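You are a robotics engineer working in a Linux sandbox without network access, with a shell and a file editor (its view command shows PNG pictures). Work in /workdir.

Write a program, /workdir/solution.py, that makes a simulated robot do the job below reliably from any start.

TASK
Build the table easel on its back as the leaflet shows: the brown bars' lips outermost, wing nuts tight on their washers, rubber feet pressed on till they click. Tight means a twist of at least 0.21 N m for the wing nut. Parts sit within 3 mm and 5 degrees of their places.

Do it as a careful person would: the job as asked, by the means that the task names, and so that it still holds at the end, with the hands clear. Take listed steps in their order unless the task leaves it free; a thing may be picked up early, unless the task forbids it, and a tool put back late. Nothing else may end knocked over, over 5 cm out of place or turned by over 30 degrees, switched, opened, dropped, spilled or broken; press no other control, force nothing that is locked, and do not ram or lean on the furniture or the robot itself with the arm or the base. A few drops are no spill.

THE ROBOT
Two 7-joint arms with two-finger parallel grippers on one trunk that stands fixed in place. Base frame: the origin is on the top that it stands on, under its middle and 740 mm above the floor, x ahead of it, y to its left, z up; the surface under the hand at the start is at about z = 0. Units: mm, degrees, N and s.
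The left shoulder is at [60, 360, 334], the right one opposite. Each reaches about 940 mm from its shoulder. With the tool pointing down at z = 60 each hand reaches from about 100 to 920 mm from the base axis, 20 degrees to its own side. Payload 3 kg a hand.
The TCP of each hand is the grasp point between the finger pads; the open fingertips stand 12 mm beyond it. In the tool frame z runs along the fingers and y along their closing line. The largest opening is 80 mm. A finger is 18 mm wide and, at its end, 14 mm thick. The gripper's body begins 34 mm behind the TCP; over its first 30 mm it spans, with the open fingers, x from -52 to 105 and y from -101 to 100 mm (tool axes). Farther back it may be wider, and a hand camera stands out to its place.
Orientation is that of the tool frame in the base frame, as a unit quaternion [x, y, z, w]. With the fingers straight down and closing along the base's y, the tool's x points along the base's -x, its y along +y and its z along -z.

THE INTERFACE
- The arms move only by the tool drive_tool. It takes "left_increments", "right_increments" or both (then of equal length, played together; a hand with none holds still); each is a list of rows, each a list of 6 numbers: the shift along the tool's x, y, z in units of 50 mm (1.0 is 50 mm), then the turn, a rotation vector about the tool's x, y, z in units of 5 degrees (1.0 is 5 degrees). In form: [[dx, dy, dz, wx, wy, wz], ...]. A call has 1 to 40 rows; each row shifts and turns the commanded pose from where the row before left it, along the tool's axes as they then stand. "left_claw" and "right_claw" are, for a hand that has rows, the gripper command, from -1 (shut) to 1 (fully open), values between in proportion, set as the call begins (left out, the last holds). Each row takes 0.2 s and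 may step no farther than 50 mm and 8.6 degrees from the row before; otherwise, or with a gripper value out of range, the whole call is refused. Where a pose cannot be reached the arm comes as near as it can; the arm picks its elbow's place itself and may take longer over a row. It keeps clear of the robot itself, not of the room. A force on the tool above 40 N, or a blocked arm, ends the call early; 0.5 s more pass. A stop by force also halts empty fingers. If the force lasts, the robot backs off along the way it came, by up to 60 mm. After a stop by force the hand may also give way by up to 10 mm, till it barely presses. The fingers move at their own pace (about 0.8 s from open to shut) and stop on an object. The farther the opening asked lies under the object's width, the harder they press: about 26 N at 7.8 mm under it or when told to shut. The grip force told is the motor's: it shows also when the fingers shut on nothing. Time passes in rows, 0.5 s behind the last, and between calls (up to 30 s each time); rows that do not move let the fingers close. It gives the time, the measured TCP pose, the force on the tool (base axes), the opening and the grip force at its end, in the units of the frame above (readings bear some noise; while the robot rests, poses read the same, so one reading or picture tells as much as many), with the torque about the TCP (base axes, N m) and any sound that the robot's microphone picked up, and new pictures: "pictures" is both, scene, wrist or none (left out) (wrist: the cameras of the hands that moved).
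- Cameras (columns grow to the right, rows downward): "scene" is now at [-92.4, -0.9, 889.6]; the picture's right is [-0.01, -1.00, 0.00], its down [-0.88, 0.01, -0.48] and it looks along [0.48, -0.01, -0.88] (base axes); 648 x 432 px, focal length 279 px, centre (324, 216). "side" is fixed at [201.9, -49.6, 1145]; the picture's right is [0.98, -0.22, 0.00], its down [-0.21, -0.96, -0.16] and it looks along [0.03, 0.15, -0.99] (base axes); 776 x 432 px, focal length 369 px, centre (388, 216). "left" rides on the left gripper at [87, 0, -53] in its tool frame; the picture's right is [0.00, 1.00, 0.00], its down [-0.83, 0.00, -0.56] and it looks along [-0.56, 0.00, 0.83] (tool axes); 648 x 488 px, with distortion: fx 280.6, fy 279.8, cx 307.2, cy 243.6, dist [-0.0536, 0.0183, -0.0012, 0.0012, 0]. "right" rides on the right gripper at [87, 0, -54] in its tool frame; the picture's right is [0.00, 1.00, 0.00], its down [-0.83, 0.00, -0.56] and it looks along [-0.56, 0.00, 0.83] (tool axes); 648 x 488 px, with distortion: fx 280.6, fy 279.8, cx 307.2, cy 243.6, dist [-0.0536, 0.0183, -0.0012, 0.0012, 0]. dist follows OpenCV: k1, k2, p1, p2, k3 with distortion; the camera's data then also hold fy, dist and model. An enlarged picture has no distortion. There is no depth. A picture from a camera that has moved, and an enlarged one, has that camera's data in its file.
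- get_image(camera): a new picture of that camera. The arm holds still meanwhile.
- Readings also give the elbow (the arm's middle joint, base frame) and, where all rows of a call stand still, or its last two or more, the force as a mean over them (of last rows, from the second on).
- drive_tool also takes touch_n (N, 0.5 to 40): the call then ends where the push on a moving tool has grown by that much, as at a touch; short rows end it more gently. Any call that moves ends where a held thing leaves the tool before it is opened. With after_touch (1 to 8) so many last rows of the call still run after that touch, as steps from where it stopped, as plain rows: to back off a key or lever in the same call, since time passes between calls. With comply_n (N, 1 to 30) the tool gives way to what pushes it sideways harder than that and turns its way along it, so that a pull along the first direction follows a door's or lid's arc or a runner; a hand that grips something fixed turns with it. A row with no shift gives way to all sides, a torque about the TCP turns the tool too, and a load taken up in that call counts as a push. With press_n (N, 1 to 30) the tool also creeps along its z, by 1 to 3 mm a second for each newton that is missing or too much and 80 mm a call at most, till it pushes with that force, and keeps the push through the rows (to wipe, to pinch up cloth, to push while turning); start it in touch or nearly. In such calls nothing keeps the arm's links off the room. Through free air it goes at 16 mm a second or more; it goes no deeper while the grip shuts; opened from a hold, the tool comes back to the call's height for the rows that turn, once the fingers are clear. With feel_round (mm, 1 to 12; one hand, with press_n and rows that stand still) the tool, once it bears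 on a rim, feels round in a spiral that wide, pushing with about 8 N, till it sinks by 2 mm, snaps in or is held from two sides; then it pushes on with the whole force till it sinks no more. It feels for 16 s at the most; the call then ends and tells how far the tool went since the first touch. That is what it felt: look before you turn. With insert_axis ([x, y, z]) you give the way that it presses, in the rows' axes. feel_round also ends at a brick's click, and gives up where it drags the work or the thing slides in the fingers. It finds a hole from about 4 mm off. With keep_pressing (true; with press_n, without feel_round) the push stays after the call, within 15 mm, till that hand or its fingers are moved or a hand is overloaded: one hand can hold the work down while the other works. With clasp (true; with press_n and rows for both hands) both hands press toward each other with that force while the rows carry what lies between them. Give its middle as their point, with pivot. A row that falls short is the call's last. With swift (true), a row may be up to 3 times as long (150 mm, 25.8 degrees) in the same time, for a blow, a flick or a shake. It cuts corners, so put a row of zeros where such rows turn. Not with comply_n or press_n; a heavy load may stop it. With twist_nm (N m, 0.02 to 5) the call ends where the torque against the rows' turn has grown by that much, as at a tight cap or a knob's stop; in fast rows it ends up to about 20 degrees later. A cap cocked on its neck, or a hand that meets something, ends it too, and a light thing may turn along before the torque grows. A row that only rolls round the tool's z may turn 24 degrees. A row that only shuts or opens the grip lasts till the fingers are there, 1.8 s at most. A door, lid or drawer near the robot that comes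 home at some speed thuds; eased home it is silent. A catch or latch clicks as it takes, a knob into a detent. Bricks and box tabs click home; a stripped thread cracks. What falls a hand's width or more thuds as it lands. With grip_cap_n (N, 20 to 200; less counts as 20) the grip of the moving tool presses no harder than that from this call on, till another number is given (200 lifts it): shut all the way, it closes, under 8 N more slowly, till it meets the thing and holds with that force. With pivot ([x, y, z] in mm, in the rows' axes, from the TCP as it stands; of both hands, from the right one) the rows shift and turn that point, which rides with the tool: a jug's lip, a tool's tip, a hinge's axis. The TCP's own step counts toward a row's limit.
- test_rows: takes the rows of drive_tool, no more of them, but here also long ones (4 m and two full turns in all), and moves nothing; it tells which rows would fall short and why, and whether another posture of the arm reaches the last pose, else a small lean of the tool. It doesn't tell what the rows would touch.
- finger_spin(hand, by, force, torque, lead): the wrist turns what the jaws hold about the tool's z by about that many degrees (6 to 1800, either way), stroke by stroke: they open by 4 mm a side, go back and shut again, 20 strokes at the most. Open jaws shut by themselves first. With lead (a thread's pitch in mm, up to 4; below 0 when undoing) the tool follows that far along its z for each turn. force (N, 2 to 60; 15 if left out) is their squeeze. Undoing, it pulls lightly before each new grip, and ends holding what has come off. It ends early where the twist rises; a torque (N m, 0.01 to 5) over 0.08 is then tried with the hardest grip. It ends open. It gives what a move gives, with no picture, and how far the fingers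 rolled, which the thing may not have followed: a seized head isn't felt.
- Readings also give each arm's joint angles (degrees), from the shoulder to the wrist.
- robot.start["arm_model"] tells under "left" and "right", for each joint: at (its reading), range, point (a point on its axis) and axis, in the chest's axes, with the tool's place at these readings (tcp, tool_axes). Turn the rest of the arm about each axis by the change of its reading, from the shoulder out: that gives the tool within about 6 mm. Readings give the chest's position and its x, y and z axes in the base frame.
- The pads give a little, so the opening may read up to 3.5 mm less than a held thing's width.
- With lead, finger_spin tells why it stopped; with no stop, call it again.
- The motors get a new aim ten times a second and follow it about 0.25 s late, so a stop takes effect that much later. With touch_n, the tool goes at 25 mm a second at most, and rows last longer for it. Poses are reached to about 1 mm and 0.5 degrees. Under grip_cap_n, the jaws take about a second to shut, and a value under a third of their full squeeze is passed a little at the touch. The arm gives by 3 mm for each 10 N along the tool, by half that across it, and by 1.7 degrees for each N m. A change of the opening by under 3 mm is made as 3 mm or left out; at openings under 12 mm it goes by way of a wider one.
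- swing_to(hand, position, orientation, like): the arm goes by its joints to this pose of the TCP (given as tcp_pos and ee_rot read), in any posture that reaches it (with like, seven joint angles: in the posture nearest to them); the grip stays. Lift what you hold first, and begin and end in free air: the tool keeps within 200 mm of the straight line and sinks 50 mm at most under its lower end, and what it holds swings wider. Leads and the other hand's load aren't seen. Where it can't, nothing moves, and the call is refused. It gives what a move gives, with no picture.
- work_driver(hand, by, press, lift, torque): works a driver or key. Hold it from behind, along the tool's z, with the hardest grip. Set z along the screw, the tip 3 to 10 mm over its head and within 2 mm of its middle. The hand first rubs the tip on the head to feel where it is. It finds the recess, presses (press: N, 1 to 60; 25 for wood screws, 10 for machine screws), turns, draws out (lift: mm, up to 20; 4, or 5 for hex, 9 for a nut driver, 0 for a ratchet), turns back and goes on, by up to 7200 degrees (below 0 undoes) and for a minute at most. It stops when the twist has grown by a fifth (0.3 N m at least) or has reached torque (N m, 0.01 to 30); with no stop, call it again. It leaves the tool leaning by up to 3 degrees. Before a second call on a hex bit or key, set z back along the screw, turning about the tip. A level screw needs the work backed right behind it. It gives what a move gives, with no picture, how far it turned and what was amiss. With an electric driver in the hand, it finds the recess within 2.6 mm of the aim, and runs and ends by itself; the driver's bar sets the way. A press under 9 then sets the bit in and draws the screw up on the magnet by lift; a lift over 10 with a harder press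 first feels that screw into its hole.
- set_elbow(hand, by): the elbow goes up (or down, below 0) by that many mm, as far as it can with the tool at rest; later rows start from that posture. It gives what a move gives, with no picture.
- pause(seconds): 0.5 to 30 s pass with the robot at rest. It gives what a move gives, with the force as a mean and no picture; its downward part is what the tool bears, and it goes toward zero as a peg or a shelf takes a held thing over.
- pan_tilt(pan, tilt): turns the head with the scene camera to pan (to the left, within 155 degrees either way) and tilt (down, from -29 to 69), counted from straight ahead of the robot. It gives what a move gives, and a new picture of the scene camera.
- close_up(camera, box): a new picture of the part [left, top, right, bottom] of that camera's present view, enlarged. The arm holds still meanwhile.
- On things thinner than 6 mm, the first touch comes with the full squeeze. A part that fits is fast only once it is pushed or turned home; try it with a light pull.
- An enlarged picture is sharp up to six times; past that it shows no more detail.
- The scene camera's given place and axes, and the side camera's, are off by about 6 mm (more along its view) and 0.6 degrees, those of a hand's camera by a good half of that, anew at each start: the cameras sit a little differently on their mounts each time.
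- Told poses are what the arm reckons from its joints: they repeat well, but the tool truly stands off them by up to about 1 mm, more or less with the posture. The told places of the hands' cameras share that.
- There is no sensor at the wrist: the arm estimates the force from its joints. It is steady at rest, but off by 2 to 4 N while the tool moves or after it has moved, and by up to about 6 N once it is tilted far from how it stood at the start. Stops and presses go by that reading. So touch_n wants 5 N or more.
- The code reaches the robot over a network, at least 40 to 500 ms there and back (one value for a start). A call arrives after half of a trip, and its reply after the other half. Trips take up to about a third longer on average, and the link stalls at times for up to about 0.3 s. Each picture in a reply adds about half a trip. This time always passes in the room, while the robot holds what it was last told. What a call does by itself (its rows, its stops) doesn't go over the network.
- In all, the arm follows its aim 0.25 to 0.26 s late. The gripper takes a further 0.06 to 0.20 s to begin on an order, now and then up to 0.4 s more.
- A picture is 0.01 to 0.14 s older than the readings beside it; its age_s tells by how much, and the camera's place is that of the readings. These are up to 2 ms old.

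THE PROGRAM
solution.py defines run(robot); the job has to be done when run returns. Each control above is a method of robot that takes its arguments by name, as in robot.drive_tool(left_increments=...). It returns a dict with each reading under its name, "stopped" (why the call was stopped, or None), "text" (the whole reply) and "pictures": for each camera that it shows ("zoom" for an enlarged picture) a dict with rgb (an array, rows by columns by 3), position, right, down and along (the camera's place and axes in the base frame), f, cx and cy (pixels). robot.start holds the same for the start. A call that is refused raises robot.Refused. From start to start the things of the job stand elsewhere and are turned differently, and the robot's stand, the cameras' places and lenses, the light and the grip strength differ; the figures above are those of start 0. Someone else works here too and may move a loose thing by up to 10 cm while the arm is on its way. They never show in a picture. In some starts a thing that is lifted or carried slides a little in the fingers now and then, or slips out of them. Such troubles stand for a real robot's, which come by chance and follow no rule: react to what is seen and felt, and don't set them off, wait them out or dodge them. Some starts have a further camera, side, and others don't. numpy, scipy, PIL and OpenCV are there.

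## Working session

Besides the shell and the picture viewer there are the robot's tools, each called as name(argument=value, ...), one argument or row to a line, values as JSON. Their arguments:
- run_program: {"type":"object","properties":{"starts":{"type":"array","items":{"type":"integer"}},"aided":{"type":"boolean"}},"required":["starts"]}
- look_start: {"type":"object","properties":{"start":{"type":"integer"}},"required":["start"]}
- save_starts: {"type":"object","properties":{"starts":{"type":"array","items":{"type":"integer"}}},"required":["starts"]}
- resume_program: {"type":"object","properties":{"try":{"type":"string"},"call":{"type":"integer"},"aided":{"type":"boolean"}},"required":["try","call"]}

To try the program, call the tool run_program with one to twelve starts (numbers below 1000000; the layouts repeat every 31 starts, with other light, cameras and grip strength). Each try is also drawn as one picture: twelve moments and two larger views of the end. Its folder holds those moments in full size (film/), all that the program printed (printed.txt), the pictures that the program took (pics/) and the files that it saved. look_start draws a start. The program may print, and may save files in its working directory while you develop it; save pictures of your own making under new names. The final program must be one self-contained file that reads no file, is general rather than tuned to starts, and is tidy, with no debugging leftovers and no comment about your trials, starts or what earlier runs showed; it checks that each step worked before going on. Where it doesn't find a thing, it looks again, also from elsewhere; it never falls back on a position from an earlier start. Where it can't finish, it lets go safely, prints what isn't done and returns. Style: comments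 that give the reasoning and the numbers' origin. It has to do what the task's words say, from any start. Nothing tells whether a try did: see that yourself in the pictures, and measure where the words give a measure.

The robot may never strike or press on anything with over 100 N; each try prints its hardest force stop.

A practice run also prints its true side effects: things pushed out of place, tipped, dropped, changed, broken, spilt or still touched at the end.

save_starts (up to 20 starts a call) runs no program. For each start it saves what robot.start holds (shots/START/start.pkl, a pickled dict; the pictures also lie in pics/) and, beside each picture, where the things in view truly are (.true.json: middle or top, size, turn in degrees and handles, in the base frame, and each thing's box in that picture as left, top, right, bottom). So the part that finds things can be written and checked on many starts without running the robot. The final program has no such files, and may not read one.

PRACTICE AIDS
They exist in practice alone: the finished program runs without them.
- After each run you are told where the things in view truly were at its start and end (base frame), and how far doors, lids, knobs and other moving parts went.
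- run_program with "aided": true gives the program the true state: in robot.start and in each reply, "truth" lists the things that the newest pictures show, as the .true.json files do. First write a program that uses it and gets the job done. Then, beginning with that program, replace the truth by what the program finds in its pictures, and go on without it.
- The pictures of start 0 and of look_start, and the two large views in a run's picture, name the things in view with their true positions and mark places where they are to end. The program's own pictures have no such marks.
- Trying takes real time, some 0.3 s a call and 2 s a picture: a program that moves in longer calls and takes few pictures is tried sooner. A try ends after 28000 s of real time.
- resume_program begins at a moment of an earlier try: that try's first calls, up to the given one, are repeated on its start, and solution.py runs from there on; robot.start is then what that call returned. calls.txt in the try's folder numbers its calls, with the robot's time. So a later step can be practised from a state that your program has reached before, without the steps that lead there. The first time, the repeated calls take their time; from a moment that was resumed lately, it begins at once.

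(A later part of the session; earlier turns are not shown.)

View /workdir/pics/a.png

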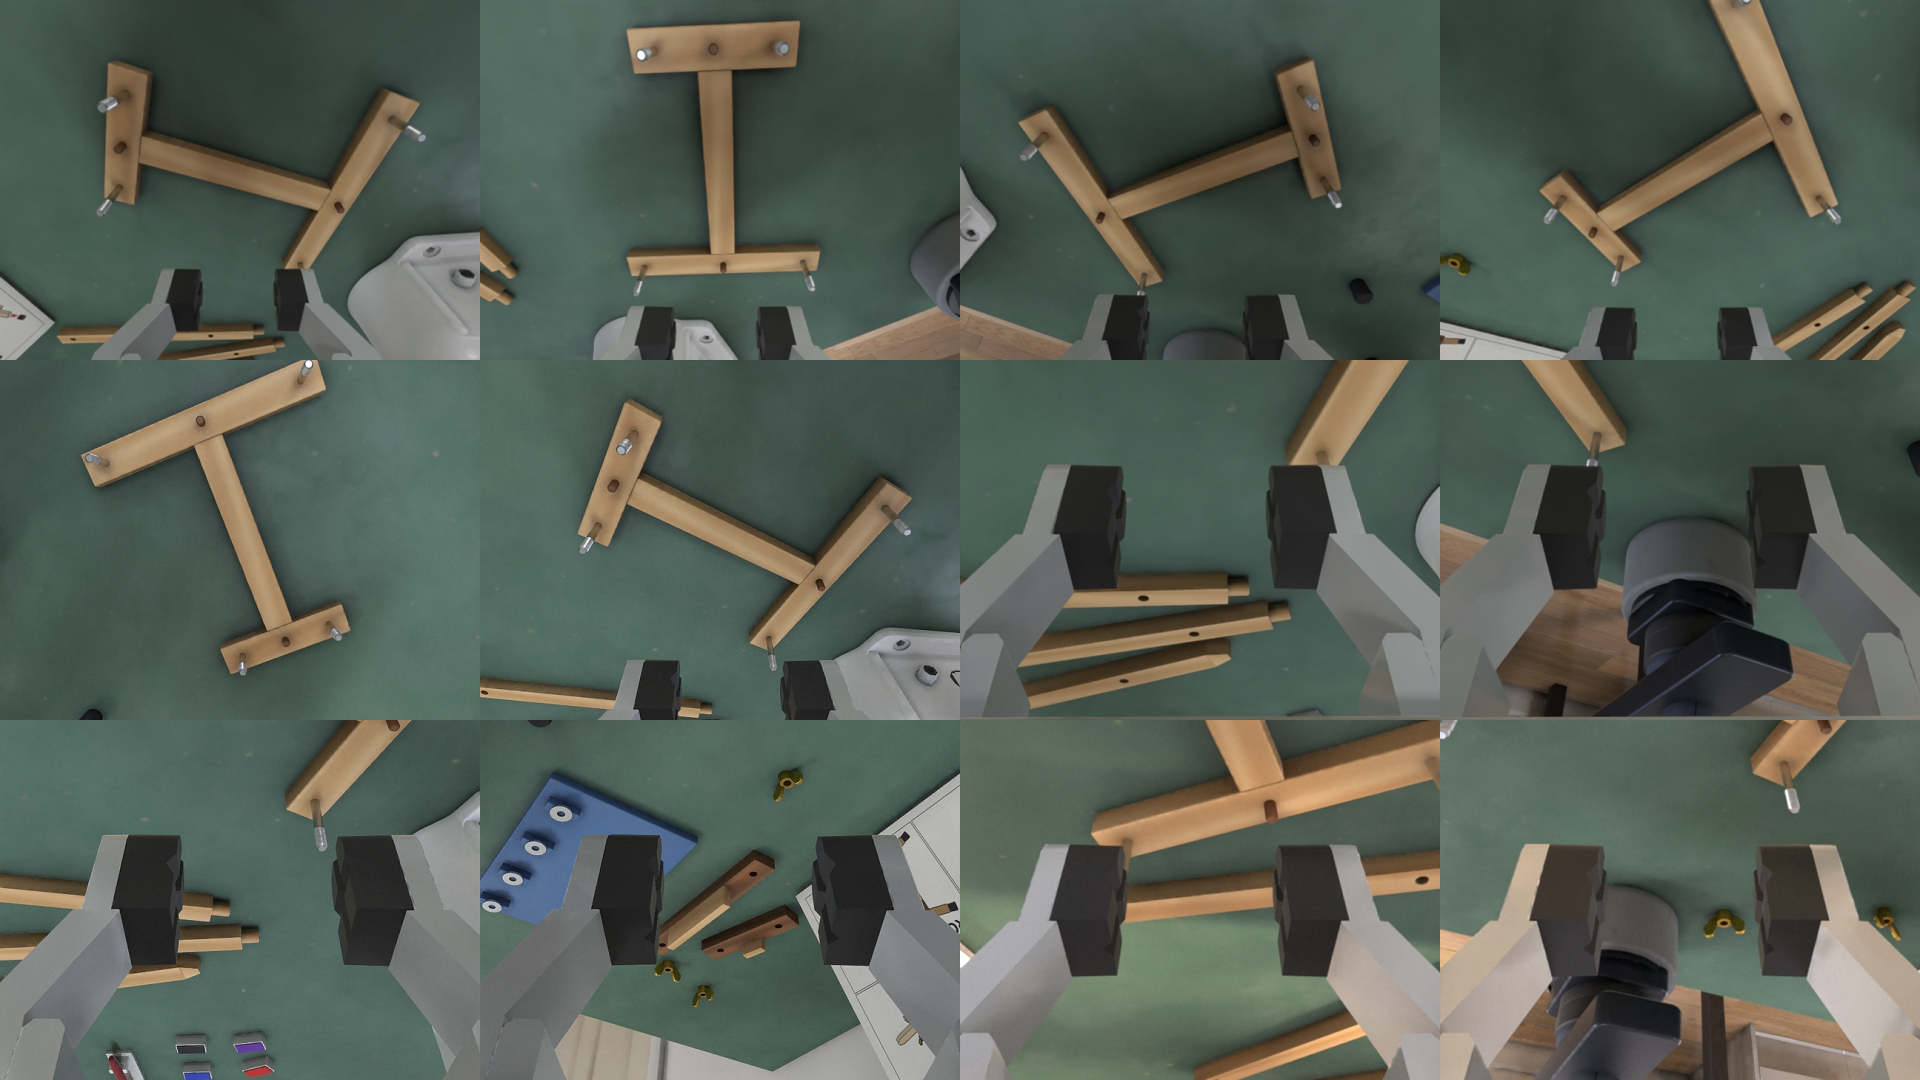

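```bash
cd /workdir; ls; ls src ex; wc -l src/*.py; cat src/a_base.py src/b_arm.py
```

```text
build.py
dbg.py
ex
fix0.pkl
fix_r0.pkl
lay.py
mont.py
pics
runs
shots
show.py
solution.py
src
start0
t.py
ex:
base.py
cap.py
e1.py
e2.py
e3.py
e4.py
e5.py
fix0.py
h.py
kin.py
p1.py
p2.py
p3.py
p4.py
p5.py
p6.py
p7.py
sk.py

src:
a_base.py
b_arm.py
c_shapes.py
d_view.py
e_space.py
f_move.py
  102 src/a_base.py
  126 src/b_arm.py
  113 src/c_shapes.py
  199 src/d_view.py
  121 src/e_space.py
  232 src/f_move.py
  893 total
import itertools
from collections import namedtuple
from functools import lru_cache

import cv2
import numpy as np
from scipy import ndimage
from scipy.optimize import least_squares
from scipy.spatial import ConvexHull
from scipy.spatial.transform import Rotation

HANDS = ("left", "right")
OTHER = {"left": "right", "right": "left"}


class Trouble(Exception):
    """A step did not work; the caller tries another way or gives up."""


# ---------------------------------------------------------------- poses
# A pose is a 4 x 4 matrix; lengths are in mm and angles in degrees.

def shift(x=0.0, y=0.0, z=0.0):
    T = np.eye(4)
    T[:3, 3] = x, y, z
    return T


def turn(axis, angle):
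    i, j = {"x": (1, 2), "y": (2, 0), "z": (0, 1)}[axis]
    c, s = np.cos(np.radians(angle)), np.sin(np.radians(angle))
    T = np.eye(4)
    T[i, i], T[i, j], T[j, i], T[j, j] = c, -s, s, c
    return T


def twist(v):
    """The pose for a shift v[:3] and a rotation vector v[3:]."""
    T = shift(*v[:3])
    T[:3, :3] = Rotation.from_rotvec(v[3:], degrees=True).as_matrix()
    return T


def untwist(T):
    return np.r_[T[:3, 3], Rotation.from_matrix(T[:3, :3]).as_rotvec(degrees=True)]


def inv(T):
    out = np.eye(4)
    out[:3, :3] = T[:3, :3].T
    out[:3, 3] = -T[:3, :3].T @ T[:3, 3]
    return out


def carry(T, points):
    return np.asarray(points, float) @ T[:3, :3].T + T[:3, 3]


def flat(x, y, z=0.0, yaw=0.0):
    return shift(x, y, z) @ turn("z", yaw)


def heading(v):
    return np.degrees(np.arctan2(v[1], v[0]))


def wrap(angle):
    return (angle + 180) % 360 - 180


def norm(v):
    return np.linalg.norm(v, axis=-1)


def down(point, yaw, tilt=0.0):
    """Tool pose with the fingers down and the camera's side toward yaw; tilt raises that side."""
    return flat(*point, yaw) @ turn("x", 180) @ turn("y", tilt)


def raised(T, by):
    return shift(z=by) @ T


def at_least(T, z):
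    return raised(T, max(0, z - T[2, 3]))


def lean(T):
    """How far T's z axis is from upright."""
    return np.degrees(np.arccos(np.clip(T[2, 2], -1, 1)))


def between(A, B, step, angle):
    """Poses on the straight way from A to B, B included, no farther apart than step and angle."""
    way, spin = B[:3, 3] - A[:3, 3], untwist(inv(A) @ B)[3:]
    count = max(1, int(np.ceil(max(norm(way) / step, norm(spin) / angle) - 1e-6)))
    shares = np.arange(1, count + 1)[:, None] / count
    poses = np.tile(A, (count, 1, 1))
    poses[:, :3, :3] = A[:3, :3] @ Rotation.from_rotvec(shares * spin, degrees=True).as_matrix()
    poses[:, :3, 3] += shares * way
    return list(poses)


# ---------------------------------------------------------------- the arms
# Link lengths and joint ranges are those of robot.start["arm_model"], put in Denavit-Hartenberg
# form (a, d, alpha). A joint reading r stands for the angle SIGN * r + ZERO.

SHOULDER = {"left": np.array([60.0, 360, 334]), "right": np.array([60.0, -360, 334])}
SIGN = {"left": np.array([-1, 1, -1, -1, -1, -1, -1]), "right": np.array([1, 1, 1, -1, 1, -1, 1])}
ZERO = np.array([0, 0, 0, 0, 0, 180, 45])
LINKS = np.array([turn("x", alpha) @ shift(a, 0, d) for a, d, alpha in [
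    (0, 0, 0), (0, 0, -90), (0, 316, 90), (82.5, 0, 90), (-82.5, 384, -90), (0, 0, 90), (88, 0, 90)]])
TOOL = shift(z=207) @ turn("z", 135)
RANGE = np.array([[-164, 164], [-99, 99], [-164, 164], [-174, -6], [-164, 164], [1, 213], [-164, 164]])

# Balls (x, y, z, radius) that fill the seven links and the hand, each in its own frame.
BALLS = [
    [(0, -70, 0, 58), (0, -30, 0, 60), (0, 0, -70, 60), (0, 0, -120, 60), (0, 0, -170, 60)],
    [(0, 0, 30, 60), (0, 0, 70, 58), (0, -70, 0, 58), (0, -120, 0, 58), (0, -170, 0, 58)],
    [(0, 0, -60, 55), (0, 0, -100, 60), (80, 55, 0, 55), (80, 20, 0, 55)],
    [(0, 0, 20, 55), (0, 0, 55, 55), (-80, 95, 0, 58), (-80, 60, 0, 55)],
    [(0, 0, -260, 56), (0, 0, -220, 55), (0, 50, -180, 42), (0, 80, -130, 30), (0, 88, -80, 30), (0, 35, 0, 50), (0, 78, 0, 50)],
    [(0, 0, 5, 50), (86, 35, 0, 47), (86, -10, 0, 47)],
    [(0, 0, 70, 46), (35, 35, 82, 30), (55, 55, 84, 25)],
    [(0, y, z, 24) for y in (-80, -48, -16, 16, 48, 80) for z in (-54, -86)]
    + [(88, 0, -63, 21), (55, 0, -80, 14), (-40, 0, -62, 23)],
]
BALL_LINK = np.array([i for i, link in enumerate(BALLS) for _ in link])
BALL_AT = np.array([ball for link in BALLS for ball in link], float)
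# What never moves: the two arms' plinths and the camera mast between them with its clamp.
FIXED = np.array(
    [(60 + x, side + y, z, r) for side in (360, -360)
     for x, y, z, r in [(0, 0, 35, 74), (0, 0, 95, 68), (-60, 45, 20, 60), (-60, -45, 20, 60), (-70, 0, 65, 62)]]
    + [(0, 0, 25, 48), (0, 0, 70, 42), (40, 0, 110, 30), (-5, 0, 115, 36), (-70, 0, 120, 38)]
    + [(-10 - 0.25 * rise, 0, 150 + rise, 26) for rise in range(0, 760, 38)], float)


def link_frames(hand, q):
    """Frames of the seven links and of the tool for the postures q: (n, 8, 4, 4)."""
    q = np.radians(np.atleast_2d(q))
    joints = np.zeros(q.shape + (4, 4))
    joints[..., 0, 0] = joints[..., 1, 1] = np.cos(q)
    joints[..., 1, 0] = np.sin(q)
    joints[..., 0, 1] = -joints[..., 1, 0]
    joints[..., 2, 2] = joints[..., 3, 3] = 1
    steps, frames = LINKS @ joints, np.empty((len(q), 8, 4, 4))
    T = shift(*SHOULDER[hand])
    for i in range(7):
        T = frames[:, i] = T @ steps[:, i]
    frames[:, 7] = T @ TOOL
    return frames


def solve_arm(hand, T):
    """All postures that reach T, in closed form for every third degree of the last joint.

    The last joint fixes the wrist centre, whose distance from the shoulder gives the elbow's bend;
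    the forearm lies square to the sixth axis (two ways), and the shoulder follows (two ways).
    """
    def dot(a, b):
        return (a * b).sum(-1, keepdims=True)

    x7, y7, z7, centre = (T @ inv(TOOL))[:3].T
    q7 = np.radians(np.repeat(np.arange(-162, 163, 3.0), 4))[:, None]
    wrist_way = np.resize([1, 1, -1, -1], len(q7))[:, None]
    shoulder_way = np.resize([1, -1], len(q7))[:, None]
    x6, z6 = np.cos(q7) * x7 - np.sin(q7) * y7, np.sin(q7) * x7 + np.cos(q7) * y7
    reach = centre - 88 * x6 - SHOULDER[hand]
    upper, fore, offset = 316, 384, 82.5
    a, b = upper * fore - offset ** 2, offset * (upper + fore)
    with np.errstate(invalid="ignore", divide="ignore"):
        spare = dot(reach, reach) - upper ** 2 - fore ** 2 - 2 * offset ** 2
        q4 = -np.arccos(spare / 2 / np.hypot(a, b)) - np.arctan2(b, a)
        s, c = np.sin(q4), np.cos(q4)
        across, along = upper * s + offset * c - offset, upper * c - offset * s + fore
        u, v = dot(x6, reach), -dot(z7, reach)
        q6 = np.arctan2(u, v) + wrist_way * np.arccos(along / np.hypot(u, v))
        z5, x5 = np.sin(q6) * x6 - np.cos(q6) * z7, np.cos(q6) * x6 + np.sin(q6) * z7
        x4 = (reach - along * z5) / across
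        q5 = np.arctan2(dot(x4, z6), dot(x4, x5))
        z3, x3 = s * x4 + c * z5, c * x4 - s * z5
        q2 = shoulder_way * np.arccos(z3[:, 2:])
        q1 = np.arctan2(shoulder_way * z3[:, 1:2], shoulder_way * z3[:, :1])
        x2 = np.c_[np.cos(q2) * np.cos(q1), np.cos(q2) * np.sin(q1), -np.sin(q2)]
        q3 = np.arctan2(dot(x3, np.c_[-np.sin(q1), np.cos(q1), 0 * q1]), dot(x3, x2))
        q = np.degrees(np.c_[q1, q2, q3, q4, q5, q6, q7])
        q[:, 5] = (q[:, 5] + 70) % 360 - 70
    return q[((q >= RANGE[:, 0]) & (q <= RANGE[:, 1])).all(1)]


def glide(hand, q, poses):
    """The postures that rows through these poses lead to: the arm moves its joints the least it can."""
    path = [np.array(q, float)]
    frames = link_frames(hand, q)[0]
    for A, B in zip([frames[7]] + list(poses), poses):
        for T in between(A, B, 30, 8):
            axes, arms = frames[:7, :3, 2], frames[7, :3, 3] - frames[:7, :3, 3]
            J = np.r_[np.cross(axes, arms).T / 200, axes.T]     # 200 mm weigh as much as a radian
            R = T[:3, :3] @ frames[7, :3, :3].T
            miss = np.r_[(T[:3, 3] - frames[7, :3, 3]) / 200, (R - R.T)[[2, 0, 1], [1, 2, 0]] / 2]
            step = np.degrees(J.T @ np.linalg.solve(J @ J.T + 1e-6 * np.eye(6), miss))
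            # Near a singular posture the joints would race; such a path counts as out of range.
            path.append(path[-1] + step if abs(step).max() < 30 else RANGE[:, 1] + 1.0)
            if ((path[-1] < RANGE[:, 0]) | (path[-1] > RANGE[:, 1])).any():
            frames = link_frames(hand, path[-1])[0]


def awkwardness(q):
    """0 for a plain elbow-up posture; grows with twisted links and near the joints' ends."""
    room = np.minimum(q - RANGE[:, 0], RANGE[:, 1] - q)
    wanted = np.array([20, 12, 20, 8, 20, 15, 15])
    return (6 * (np.maximum(0, 1 - room / wanted) ** 2).sum(-1)
            + (q[..., 2] / 50) ** 2 + (q[..., 4] / 70) ** 2 + (q[..., 0] / 130) ** 2)


def arm_balls(frames):
    """The centres (n, m, 3) of an arm's balls."""
    F = frames[:, BALL_LINK]
    return (F[..., :3, :3] @ BALL_AT[:, :3, None])[..., 0] + F[..., :3, 3]


def gap(a, ra, b, rb):
    """Least distance between two sets of balls, for each posture."""
    squares = (a * a).sum(-1)[..., None] + (b * b).sum(-1)[..., None, :] - 2 * a @ np.swapaxes(b, -1, -2)
    return (np.sqrt(np.maximum(squares, 0)) - ra[:, None] - rb).min((-2, -1))
```

```bash
cd /workdir; cat src/c_shapes.py src/d_view.py
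```

```text
# ---------------------------------------------------------------- the parts
# Sizes are those of the kit, measured in the hand cameras' pictures. Every part has z up and its
# origin on its underside, midway between its holes.

class Shape:
    """A part as convex solids, with points along the edges that a camera can find.

    solids: (corners, ink); rings: (centre, radius, ink outside), rims that face up;
    marks: (light point, dark point), which tell the part's ends and sides apart.
    """

    def __init__(self, solids, rings=(), marks=(), step=6.0):
        self.solids = [np.array(corners, float) for corners, _ in solids]
        self.inks = [ink for _, ink in solids]
        self.marks = np.array(marks, float).reshape(-1, 2, 3)
        self.boxes = np.array([[s.min(0), s.max(0)] for s in self.solids])
        self.middle = (self.boxes[:, 0].min(0) + self.boxes[:, 1].max(0)) / 2
        self.radius = norm(np.vstack(self.solids) - self.middle).max()
        self.faces, rows = [], []
        for index, corners in enumerate(self.solids):
            hull = ConvexHull(corners)
            self.faces.append(np.unique(hull.equations.round(5), axis=0))
            normal = hull.equations[:, :3]
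            for i, j in [(i, j) for i, near in enumerate(hull.neighbors) for j in near if i < j]:
                if normal[i] @ normal[j] < 0.9999:
                    a, b = corners[np.intersect1d(hull.simplices[i], hull.simplices[j])]
                    count = int(np.clip(norm(b - a) / 2.5, 1, 4) + norm(b - a) / step / 2)
                    lower, upper = sorted((normal[i], normal[j]), key=lambda face: face[2])
                    rows += [(a + (b - a) * (k + 0.5) / count, (b - a) / norm(b - a), upper, lower,
                              index, self.inks[index]) for k in range(count)]
        for centre, radius, ink in rings:
            for angle in range(0, 360, 15):
                out, along, up = turn("z", angle)[:3, :3].T
                rows.append((centre + radius * out, along, up, -out, -1, ink))
        self.point, self.along, self.face_a, self.face_b, self.solid, self.ink = map(np.array, zip(*rows))
        self.brim = (self.face_a[:, 2] > 0.99) & (abs(self.face_b[:, 2]) < 0.01) & (self.ink == "warm")


def block(x0, x1, y0, y1, z0, z1):
    return list(itertools.product((x0, x1), (y0, y1), (z0, z1)))


def lathe(profile, T=np.eye(4), sides=24):
    """Corners of a round solid about T's z axis; profile lists (radius, height)."""
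    angles = np.arange(sides) * 2 * np.pi / sides
    return carry(T, [(r * np.cos(a), r * np.sin(a), z) for r, z in profile for a in angles])


FRAME_TOP, PLY = 14.0, 12.0                 # thickness of the frame, and of the sticks and bars
STUD_TOP, DOWEL_TOP = 50.0, 22.0
DOWELS = np.array([(-87.5, 0), (87.5, 0)])  # the frame's x runs from the long cross bar to the short one
STUDS = np.array([(-87.5, 75), (-87.5, -75), (87.5, 37), (87.5, -37)])
LEG_SPAN = norm(STUDS[2] - STUDS[0])
PEG_ROOT, PEG_TIP = -LEG_SPAN / 2 - 55, -LEG_SPAN / 2 - 69
WASHER_THICK, NUT_BOSS, FOOT_LONG = 1.6, 8.0, 20.0
BOARD_TOP, RIDGE_TOP, RIDGE_AT = 9.0, 17.0, -48.0

STUD_PROFILE = [(3, 39), (3, STUD_TOP - 1.3), (2, STUD_TOP)]


def drilled(solids, span, marks=(), bore=3.55):
    holes = [(side * span / 2, 0, PLY) for side in (1, -1)]
    beside = [((x + way * 9, 0, z), (x, 0, z)) for x, _, z in holes for way in (1, -1)]
    return Shape(solids, [(np.array(hole), bore, "hole") for hole in holes], list(marks) or beside)


def lipped(half, span, lip_half, lip_thick, lip_top):
    """A brown bar; its pale lip stands along the edge at +y."""
    lip = 12 - lip_thick / 2
    return drilled([(block(-half, half, -12, 12, 0, PLY), "warm"),
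                    (block(-lip_half, lip_half, 12 - lip_thick, 12, PLY, lip_top), "warm")], span,
                   [((x, lip, lip_top), (x * 3.2 if lip_half < 20 else x * 1.9, 0, PLY)) for x in (-0.7 * lip_half, 0.7 * lip_half)])


def wing(side):
    outline = [(5, 1.6), (11, 4), (16.1, 10.3), (15.2, 16), (13.6, 17.7), (9.2, 17.7), (4.7, 8)]
    return [(side * x, y, z) for x, z in outline for y in (-1.5, 1.5)]


SHAPES = {
    "frame": Shape(
        [(block(-99.5, -75.5, -90, 90, 0, FRAME_TOP), "warm"), (block(75.5, 99.5, -52, 52, 0, FRAME_TOP), "warm"),
         (block(-75.5, 75.5, -11, 11, 0, FRAME_TOP), "warm")]
        + [(lathe([(3, FRAME_TOP), (3, DOWEL_TOP)], shift(*d), 12), "hole") for d in DOWELS]
        + [(lathe(STUD_PROFILE, shift(*s), 12), "steel") for s in STUDS],
        marks=[((x, y + 9, FRAME_TOP), (x, y, DOWEL_TOP - 2)) for x, y in DOWELS]),
    "mast": drilled([(block(-102.5, 162.5, -10, 10, 0, PLY) + block(177.5, 177.5, -5, 5, 0, PLY)[:4], "warm")], 175),
    "leg": drilled([(block(PEG_ROOT, LEG_SPAN / 2 + 18, -9, 9, 0, PLY), "warm"),
                    (lathe([(5, PEG_TIP), (5, PEG_ROOT)], shift(z=PLY / 2) @ turn("y", 90), 16), "warm")], LEG_SPAN),
    "ledge": lipped(92, 150, 45, 8, 32),
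    "bar": lipped(54, 74, 12, 8, 24),
    "washer": Shape([(lathe([(9, 0), (9, WASHER_THICK)]), "steel")], [(np.array([0, 0, WASHER_THICK]), 3.3, "rim")]),
    "nut": Shape([(lathe([(6.9, 0), (5.6, NUT_BOSS)]), "warm"), (wing(1), "warm"), (wing(-1), "warm")],
                 [(np.array([0, 0, NUT_BOSS]), 3.15, "rim")]),
    "foot": Shape([(lathe([(8, 0), (9, FOOT_LONG - 2), (7.7, FOOT_LONG)]), "black")]),
    "board": Shape([(block(-100, 100, -70, 70, 0, BOARD_TOP), "board"),
                    (block(-95, 95, RIDGE_AT - 5, RIDGE_AT + 5, BOARD_TOP, RIDGE_TOP), "board")]),
    "leaflet": Shape([(block(0, 193, -210, 210, 0, 0)[::2] + [(96.5, y, 265) for y in (-210, 210)], "paper")], step=10),
    "stud": Shape([(lathe(STUD_PROFILE, sides=16), "steel")], [(np.array([0, 0, STUD_TOP]), 2, "rim")]),
}


def hand_solids(opening):
    """The pads, the fingers' shanks and the hand's body in the tool frame, a little oversize."""
    solids = [block(-20, 20, -102, 102, -100, -33)]
    for side in (1, -1):
        inner = opening / 2 - 0.4
        pad = block(-9.6, 9.6, inner, inner + 15, -7.5, 12.5)
        shank = block(-9.6, 9.6, inner + 6, inner + 15.5, -7, -6) + block(-11.5, 11.5, inner + 10, inner + 27, -36, -22)
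        solids += [np.array(pad) * (1, side, 1), np.array(shank) * (1, side, 1)]
    return [np.array(solid, float) for solid in solids]


# ---------------------------------------------------------------- pictures

def ramp(value, low, high):
    return np.clip((value - low) / (high - low), 0, 1)


def disc(radius):
    return cv2.getStructuringElement(cv2.MORPH_ELLIPSE, (2 * int(radius) + 1,) * 2)


def tints(rgb):
    """Red and blue against green, as logarithms, so that shade does not change them."""
    log = np.log(rgb + 8.0)
    return log[..., 0] - log[..., 1], log[..., 2] - log[..., 1], log[..., 1]


def mat_colour(rgb):
    """The tints of the green mat in this camera: the yardstick for its colour cast."""
    red, blue, light = tints(cv2.blur(rgb, (5, 5)).astype(np.float32))
    green = (red < -0.13) & (blue < 0.05)
    if green.mean() < 0.03:
        return None
    return np.array([np.median(tint[green]) for tint in (red, blue, light)])


class View:
    """One picture, free of distortion, with the camera's pose and what hides things in it."""

    def __init__(self, picture, fix=np.eye(4), mat=None, tool=None, opening=80.0):
        rgb = np.ascontiguousarray(picture["rgb"][..., :3])
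        self.f = np.array([picture["f"], picture.get("fy", picture["f"])])
        # The camera's data count from a pixel's corner, OpenCV from its middle.
        self.centre = np.array([picture["cx"], picture["cy"]]) - 0.5
        if picture.get("dist") is not None:
            K = np.array([[self.f[0], 0, self.centre[0]], [0, self.f[1], self.centre[1]], [0, 0, 1]])
            rgb = cv2.undistort(rgb, K, np.array(picture["dist"], float))
        self.rgb = rgb.astype(np.float32)
        self.size = np.array(rgb.shape[1::-1])
        self.told = shift(*picture["position"])
        self.told[:3, :3] = Rotation.from_matrix(np.c_[picture["right"], picture["down"], picture["along"]]).as_matrix()
        self.T = self.told @ fix
        self.mat = mat_colour(rgb) if mat is None else mat
        self.tool, self.opening = tool, opening
        self.hiders = [] if tool is None else [carry(tool, solid) for solid in hand_solids(opening)]

    def project(self, points):
        p = carry(inv(self.T), points)
        return p[..., :2] / np.maximum(p[..., 2:], 1) * self.f + self.centre

    def ground(self, pixels, z):
        """Where the rays through these pixels meet the level z."""
        slope = (np.asarray(pixels, float) - self.centre) / self.f
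        rays = np.concatenate([slope, np.ones_like(slope[..., :1])], -1) @ self.T[:3, :3].T
        return self.T[:3, 3] + rays * (z - self.T[2, 3]) / np.minimum(rays[..., 2:], -1e-3)

    def inside(self, pixels, margin=2):
        return ((pixels >= margin) & (pixels <= self.size - 1 - margin)).all(-1)

    def colours(self, pixels):
        grid = np.asarray(pixels, np.float32).reshape(len(pixels), -1, 2)
        found = cv2.remap(self.rgb, grid, None, cv2.INTER_LINEAR, borderMode=cv2.BORDER_REPLICATE)
        return found.reshape(np.shape(pixels)[:-1] + (3,))

    def ink(self, rgb, name):
        """How surely (0 to 1) each colour is of this kind, judged against the mat's."""
        red, blue, light = (tint - base for tint, base in zip(tints(rgb), self.mat))
        warmth = red - blue
        if name == "warm":      # wood and brass have far more red than blue
            return ramp(warmth, 0.25, 0.45)
        if name == "mat":
            return ramp(-red, -0.2, -0.12) * ramp(-abs(blue), -0.3, -0.2)
        if name == "board":
            return ramp(-warmth, 0.2, 0.35)
        grey = ramp(red, 0.1, 0.2) * ramp(-abs(warmth - 0.08), -0.32, -0.2)
        if name == "black":
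            return grey * ramp(-light, 0.1, 0.35)
        return grey

    def paint(self, solids, grow=0):
        """The mask of these convex solids (corners in the base frame)."""
        mask = np.zeros(self.size[::-1], np.uint8)
        for corners in solids:
            hull = cv2.convexHull(np.clip(self.project(corners), -1e4, 1e4).astype(np.float32))
            cv2.fillConvexPoly(mask, (hull * 8).round().astype(np.int32), 1, shift=3)
        return cv2.dilate(mask, np.ones((2 * grow + 1,) * 2, np.uint8)) if grow else mask


def hidden(eye, points, faces):
    """Which points lie behind or within the convex solid with these faces, as seen from eye."""
    at_eye = faces[:, :3] @ eye + faces[:, 3]
    rate = (points - eye) @ faces[:, :3].T
    with np.errstate(divide="ignore", invalid="ignore"):
        crossing = -at_eye / rate
    enters = np.where(rate < 0, crossing, 0).max(1)
    leaves = np.where(rate > 0, crossing, 1).min(1)
    return np.minimum(leaves, 1) > enters


def find_edges(view, shape, T, reach, hiders=()):
    """Look across each visible edge of the shape at T, up to reach mm either way.

    Gives the shape's points, the pixels where their edges were found, the edges' normals in the
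    picture, the mm for each pixel there, and a weight from 0 to 1 for each find.
    """
    eye = carry(inv(T), view.T[:3, 3])
    sight = eye - shape.point
    front_a, front_b = (sight * shape.face_a).sum(1) > 0, (sight * shape.face_b).sum(1) > 0
    ring = shape.solid < 0
    # Besides the outline, a flat top shows against its own flanks, which get less light.
    crease = shape.brim & front_a & front_b
    keep = np.flatnonzero(np.where(ring, front_a, front_a != front_b) | crease)
    points = carry(T, shape.point[keep])
    pixels = view.project(points)
    scale = carry(inv(view.T), points)[:, 2] / view.f[0]
    seen = view.inside(pixels, 4) & (scale > 0)
    for index, faces in enumerate(shape.faces):
        own = (shape.solid[keep] == index) | (ring[keep] & (index == 0))
        seen &= own | ~hidden(eye, shape.point[keep], faces + (0, 0, 0, -0.15))
    for corners in list(view.hiders) + list(hiders):
        seen &= ~hidden(view.T[:3, 3], points, ConvexHull(corners).equations)
    keep, points, pixels, scale = keep[seen], points[seen], pixels[seen], scale[seen]
    if len(keep) < 3:
        return shape.point[:0], pixels[:0], pixels[:0], scale[:0], scale[:0]
    along = view.project(points + 0.1 * shape.along[keep] @ T[:3, :3].T) - pixels
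    along /= norm(along)[:, None] + 1e-9
    normal = along[:, ::-1] * (1, -1)
    level = (ring | shape.brim)[keep]
    outward = np.where(level[:, None], shape.face_b[keep], shape.face_a[keep] + shape.face_b[keep])
    outward = view.project(points + 0.1 * outward @ T[:3, :3].T) - pixels
    normal *= np.sign((normal * outward).sum(1) + 1e-12)[:, None]

    stride = np.maximum(reach / scale / 12, 0.6)[:, None]
    steps = np.arange(-15, 16)
    lines = pixels[:, None] + (steps * stride)[..., None] * normal[:, None]
    profile = sum(view.colours(lines + k * (stride * along)[:, None]) for k in (-1.2, 0, 1.2)) / 3
    before, after = profile[:, :-6], profile[:, 6:]
    contrast = norm(profile[:, 4:-2] - profile[:, 2:-4]) / (norm(profile[:, 3:-3]) + 60)
    # The part's own colour should end at its edge; a hole is darker than what surrounds it.
    darker = np.log((before.sum(-1) + 30) / (after.sum(-1) + 30))
    right_way = np.full(contrast.shape, 0.5)
    for ink in set(shape.ink[keep]) - {"rim"}:
        rows = shape.ink[keep] == ink
        if ink == "hole":
            right_way[rows] = ramp(np.where(ring[keep][rows, None], darker[rows], -darker[rows]), 0, 0.3)
        else:
            own = view.ink(before[rows], ink)
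            ends = np.maximum(own - view.ink(after[rows], ink), 0) * ~crease[keep][rows, None]
            right_way[rows] = np.maximum(ends, own * ramp(darker[rows], 0, 0.4) * shape.brim[keep][rows, None])
    distance = abs(steps[3:-3]) * stride * scale[:, None] / np.maximum(reach, 1.5 * scale[:, None])
    merit = np.sqrt(contrast) * (0.1 + right_way) * np.exp(-distance ** 2 / 2) * (distance <= 1.01)
    rows = np.arange(len(keep))
    best = np.clip(merit.argmax(1), 1, merit.shape[1] - 2)
    for _ in range(2):
        best = np.clip(best - 1 + contrast[rows[:, None], best[:, None] + (-1, 0, 1)].argmax(1), 1, merit.shape[1] - 2)
    low, mid, high = (contrast[rows, best + k] for k in (-1, 0, 1))
    offset = steps[3:-3][best] + np.clip((high - low) / np.maximum(2 * (2 * mid - low - high), 1e-6), -0.5, 0.5)
    weight = ramp(mid, 0.015, 0.06) * (0.1 + 0.9 * ramp(right_way[rows, best], 0, 0.5))
    return shape.point[keep], pixels + offset[:, None] * stride * normal, normal, scale, weight


ON_TABLE = np.array([30, 30, 0, 0, 0, 30.0])


def fit(view, shape, T, give=ON_TABLE, reaches=(5, 3, 1.5, 0.8), hiders=(), axes=np.eye(3)):
    """Move the shape from T till its edges lie on the picture's.

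    give: how far it may be off along and about the axes (mm, degrees; 0 holds it).
    Gives the pose, and the share of its visible edges that were found in place.
    """
    start, change, support = T, np.zeros(6), 0.0
    pivot = shift(*T[:3, 3])
    pivot[:3, :3] = axes

    def moved(v):
        return pivot @ twist(v) @ inv(pivot) @ start

    for reach in reaches:
        points, found, normal, scale, weight = find_edges(view, shape, T, reach, hiders)
        if len(points) < 8:
            return T, 0.0

        def miss(v):
            return ((view.project(carry(moved(v), points)) - found) * normal).sum(1) * scale

        error = miss(change)
        slope = np.stack([(miss(change + 0.01 * unit) - error) / 0.01 * size if size else 0 * error
                          for unit, size in zip(np.eye(6), give)], 1)
        now = np.divide(change, give, out=np.zeros(6), where=np.array(give) > 0)
        step = np.zeros(6)
        for width in (1.0, 0.6, 0.4, 0.4):
            # Neighbouring edge points err alike, so each counts as uncertain by 0.4 mm.
            trust = weight / (1 + ((error + slope @ step) / np.maximum(width * reach / 2, scale / 2)) ** 2) ** 2 / 0.4 ** 2
            step = -np.linalg.solve((slope.T * trust) @ slope + np.eye(6), (slope.T * trust) @ error + now)
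        change = change + step * give
        T = moved(change)
        support = float(np.mean(ramp(weight, 0, 0.6) * (abs(error + slope @ step) < np.maximum(0.6, 1.1 * scale))))
    return T, support
```

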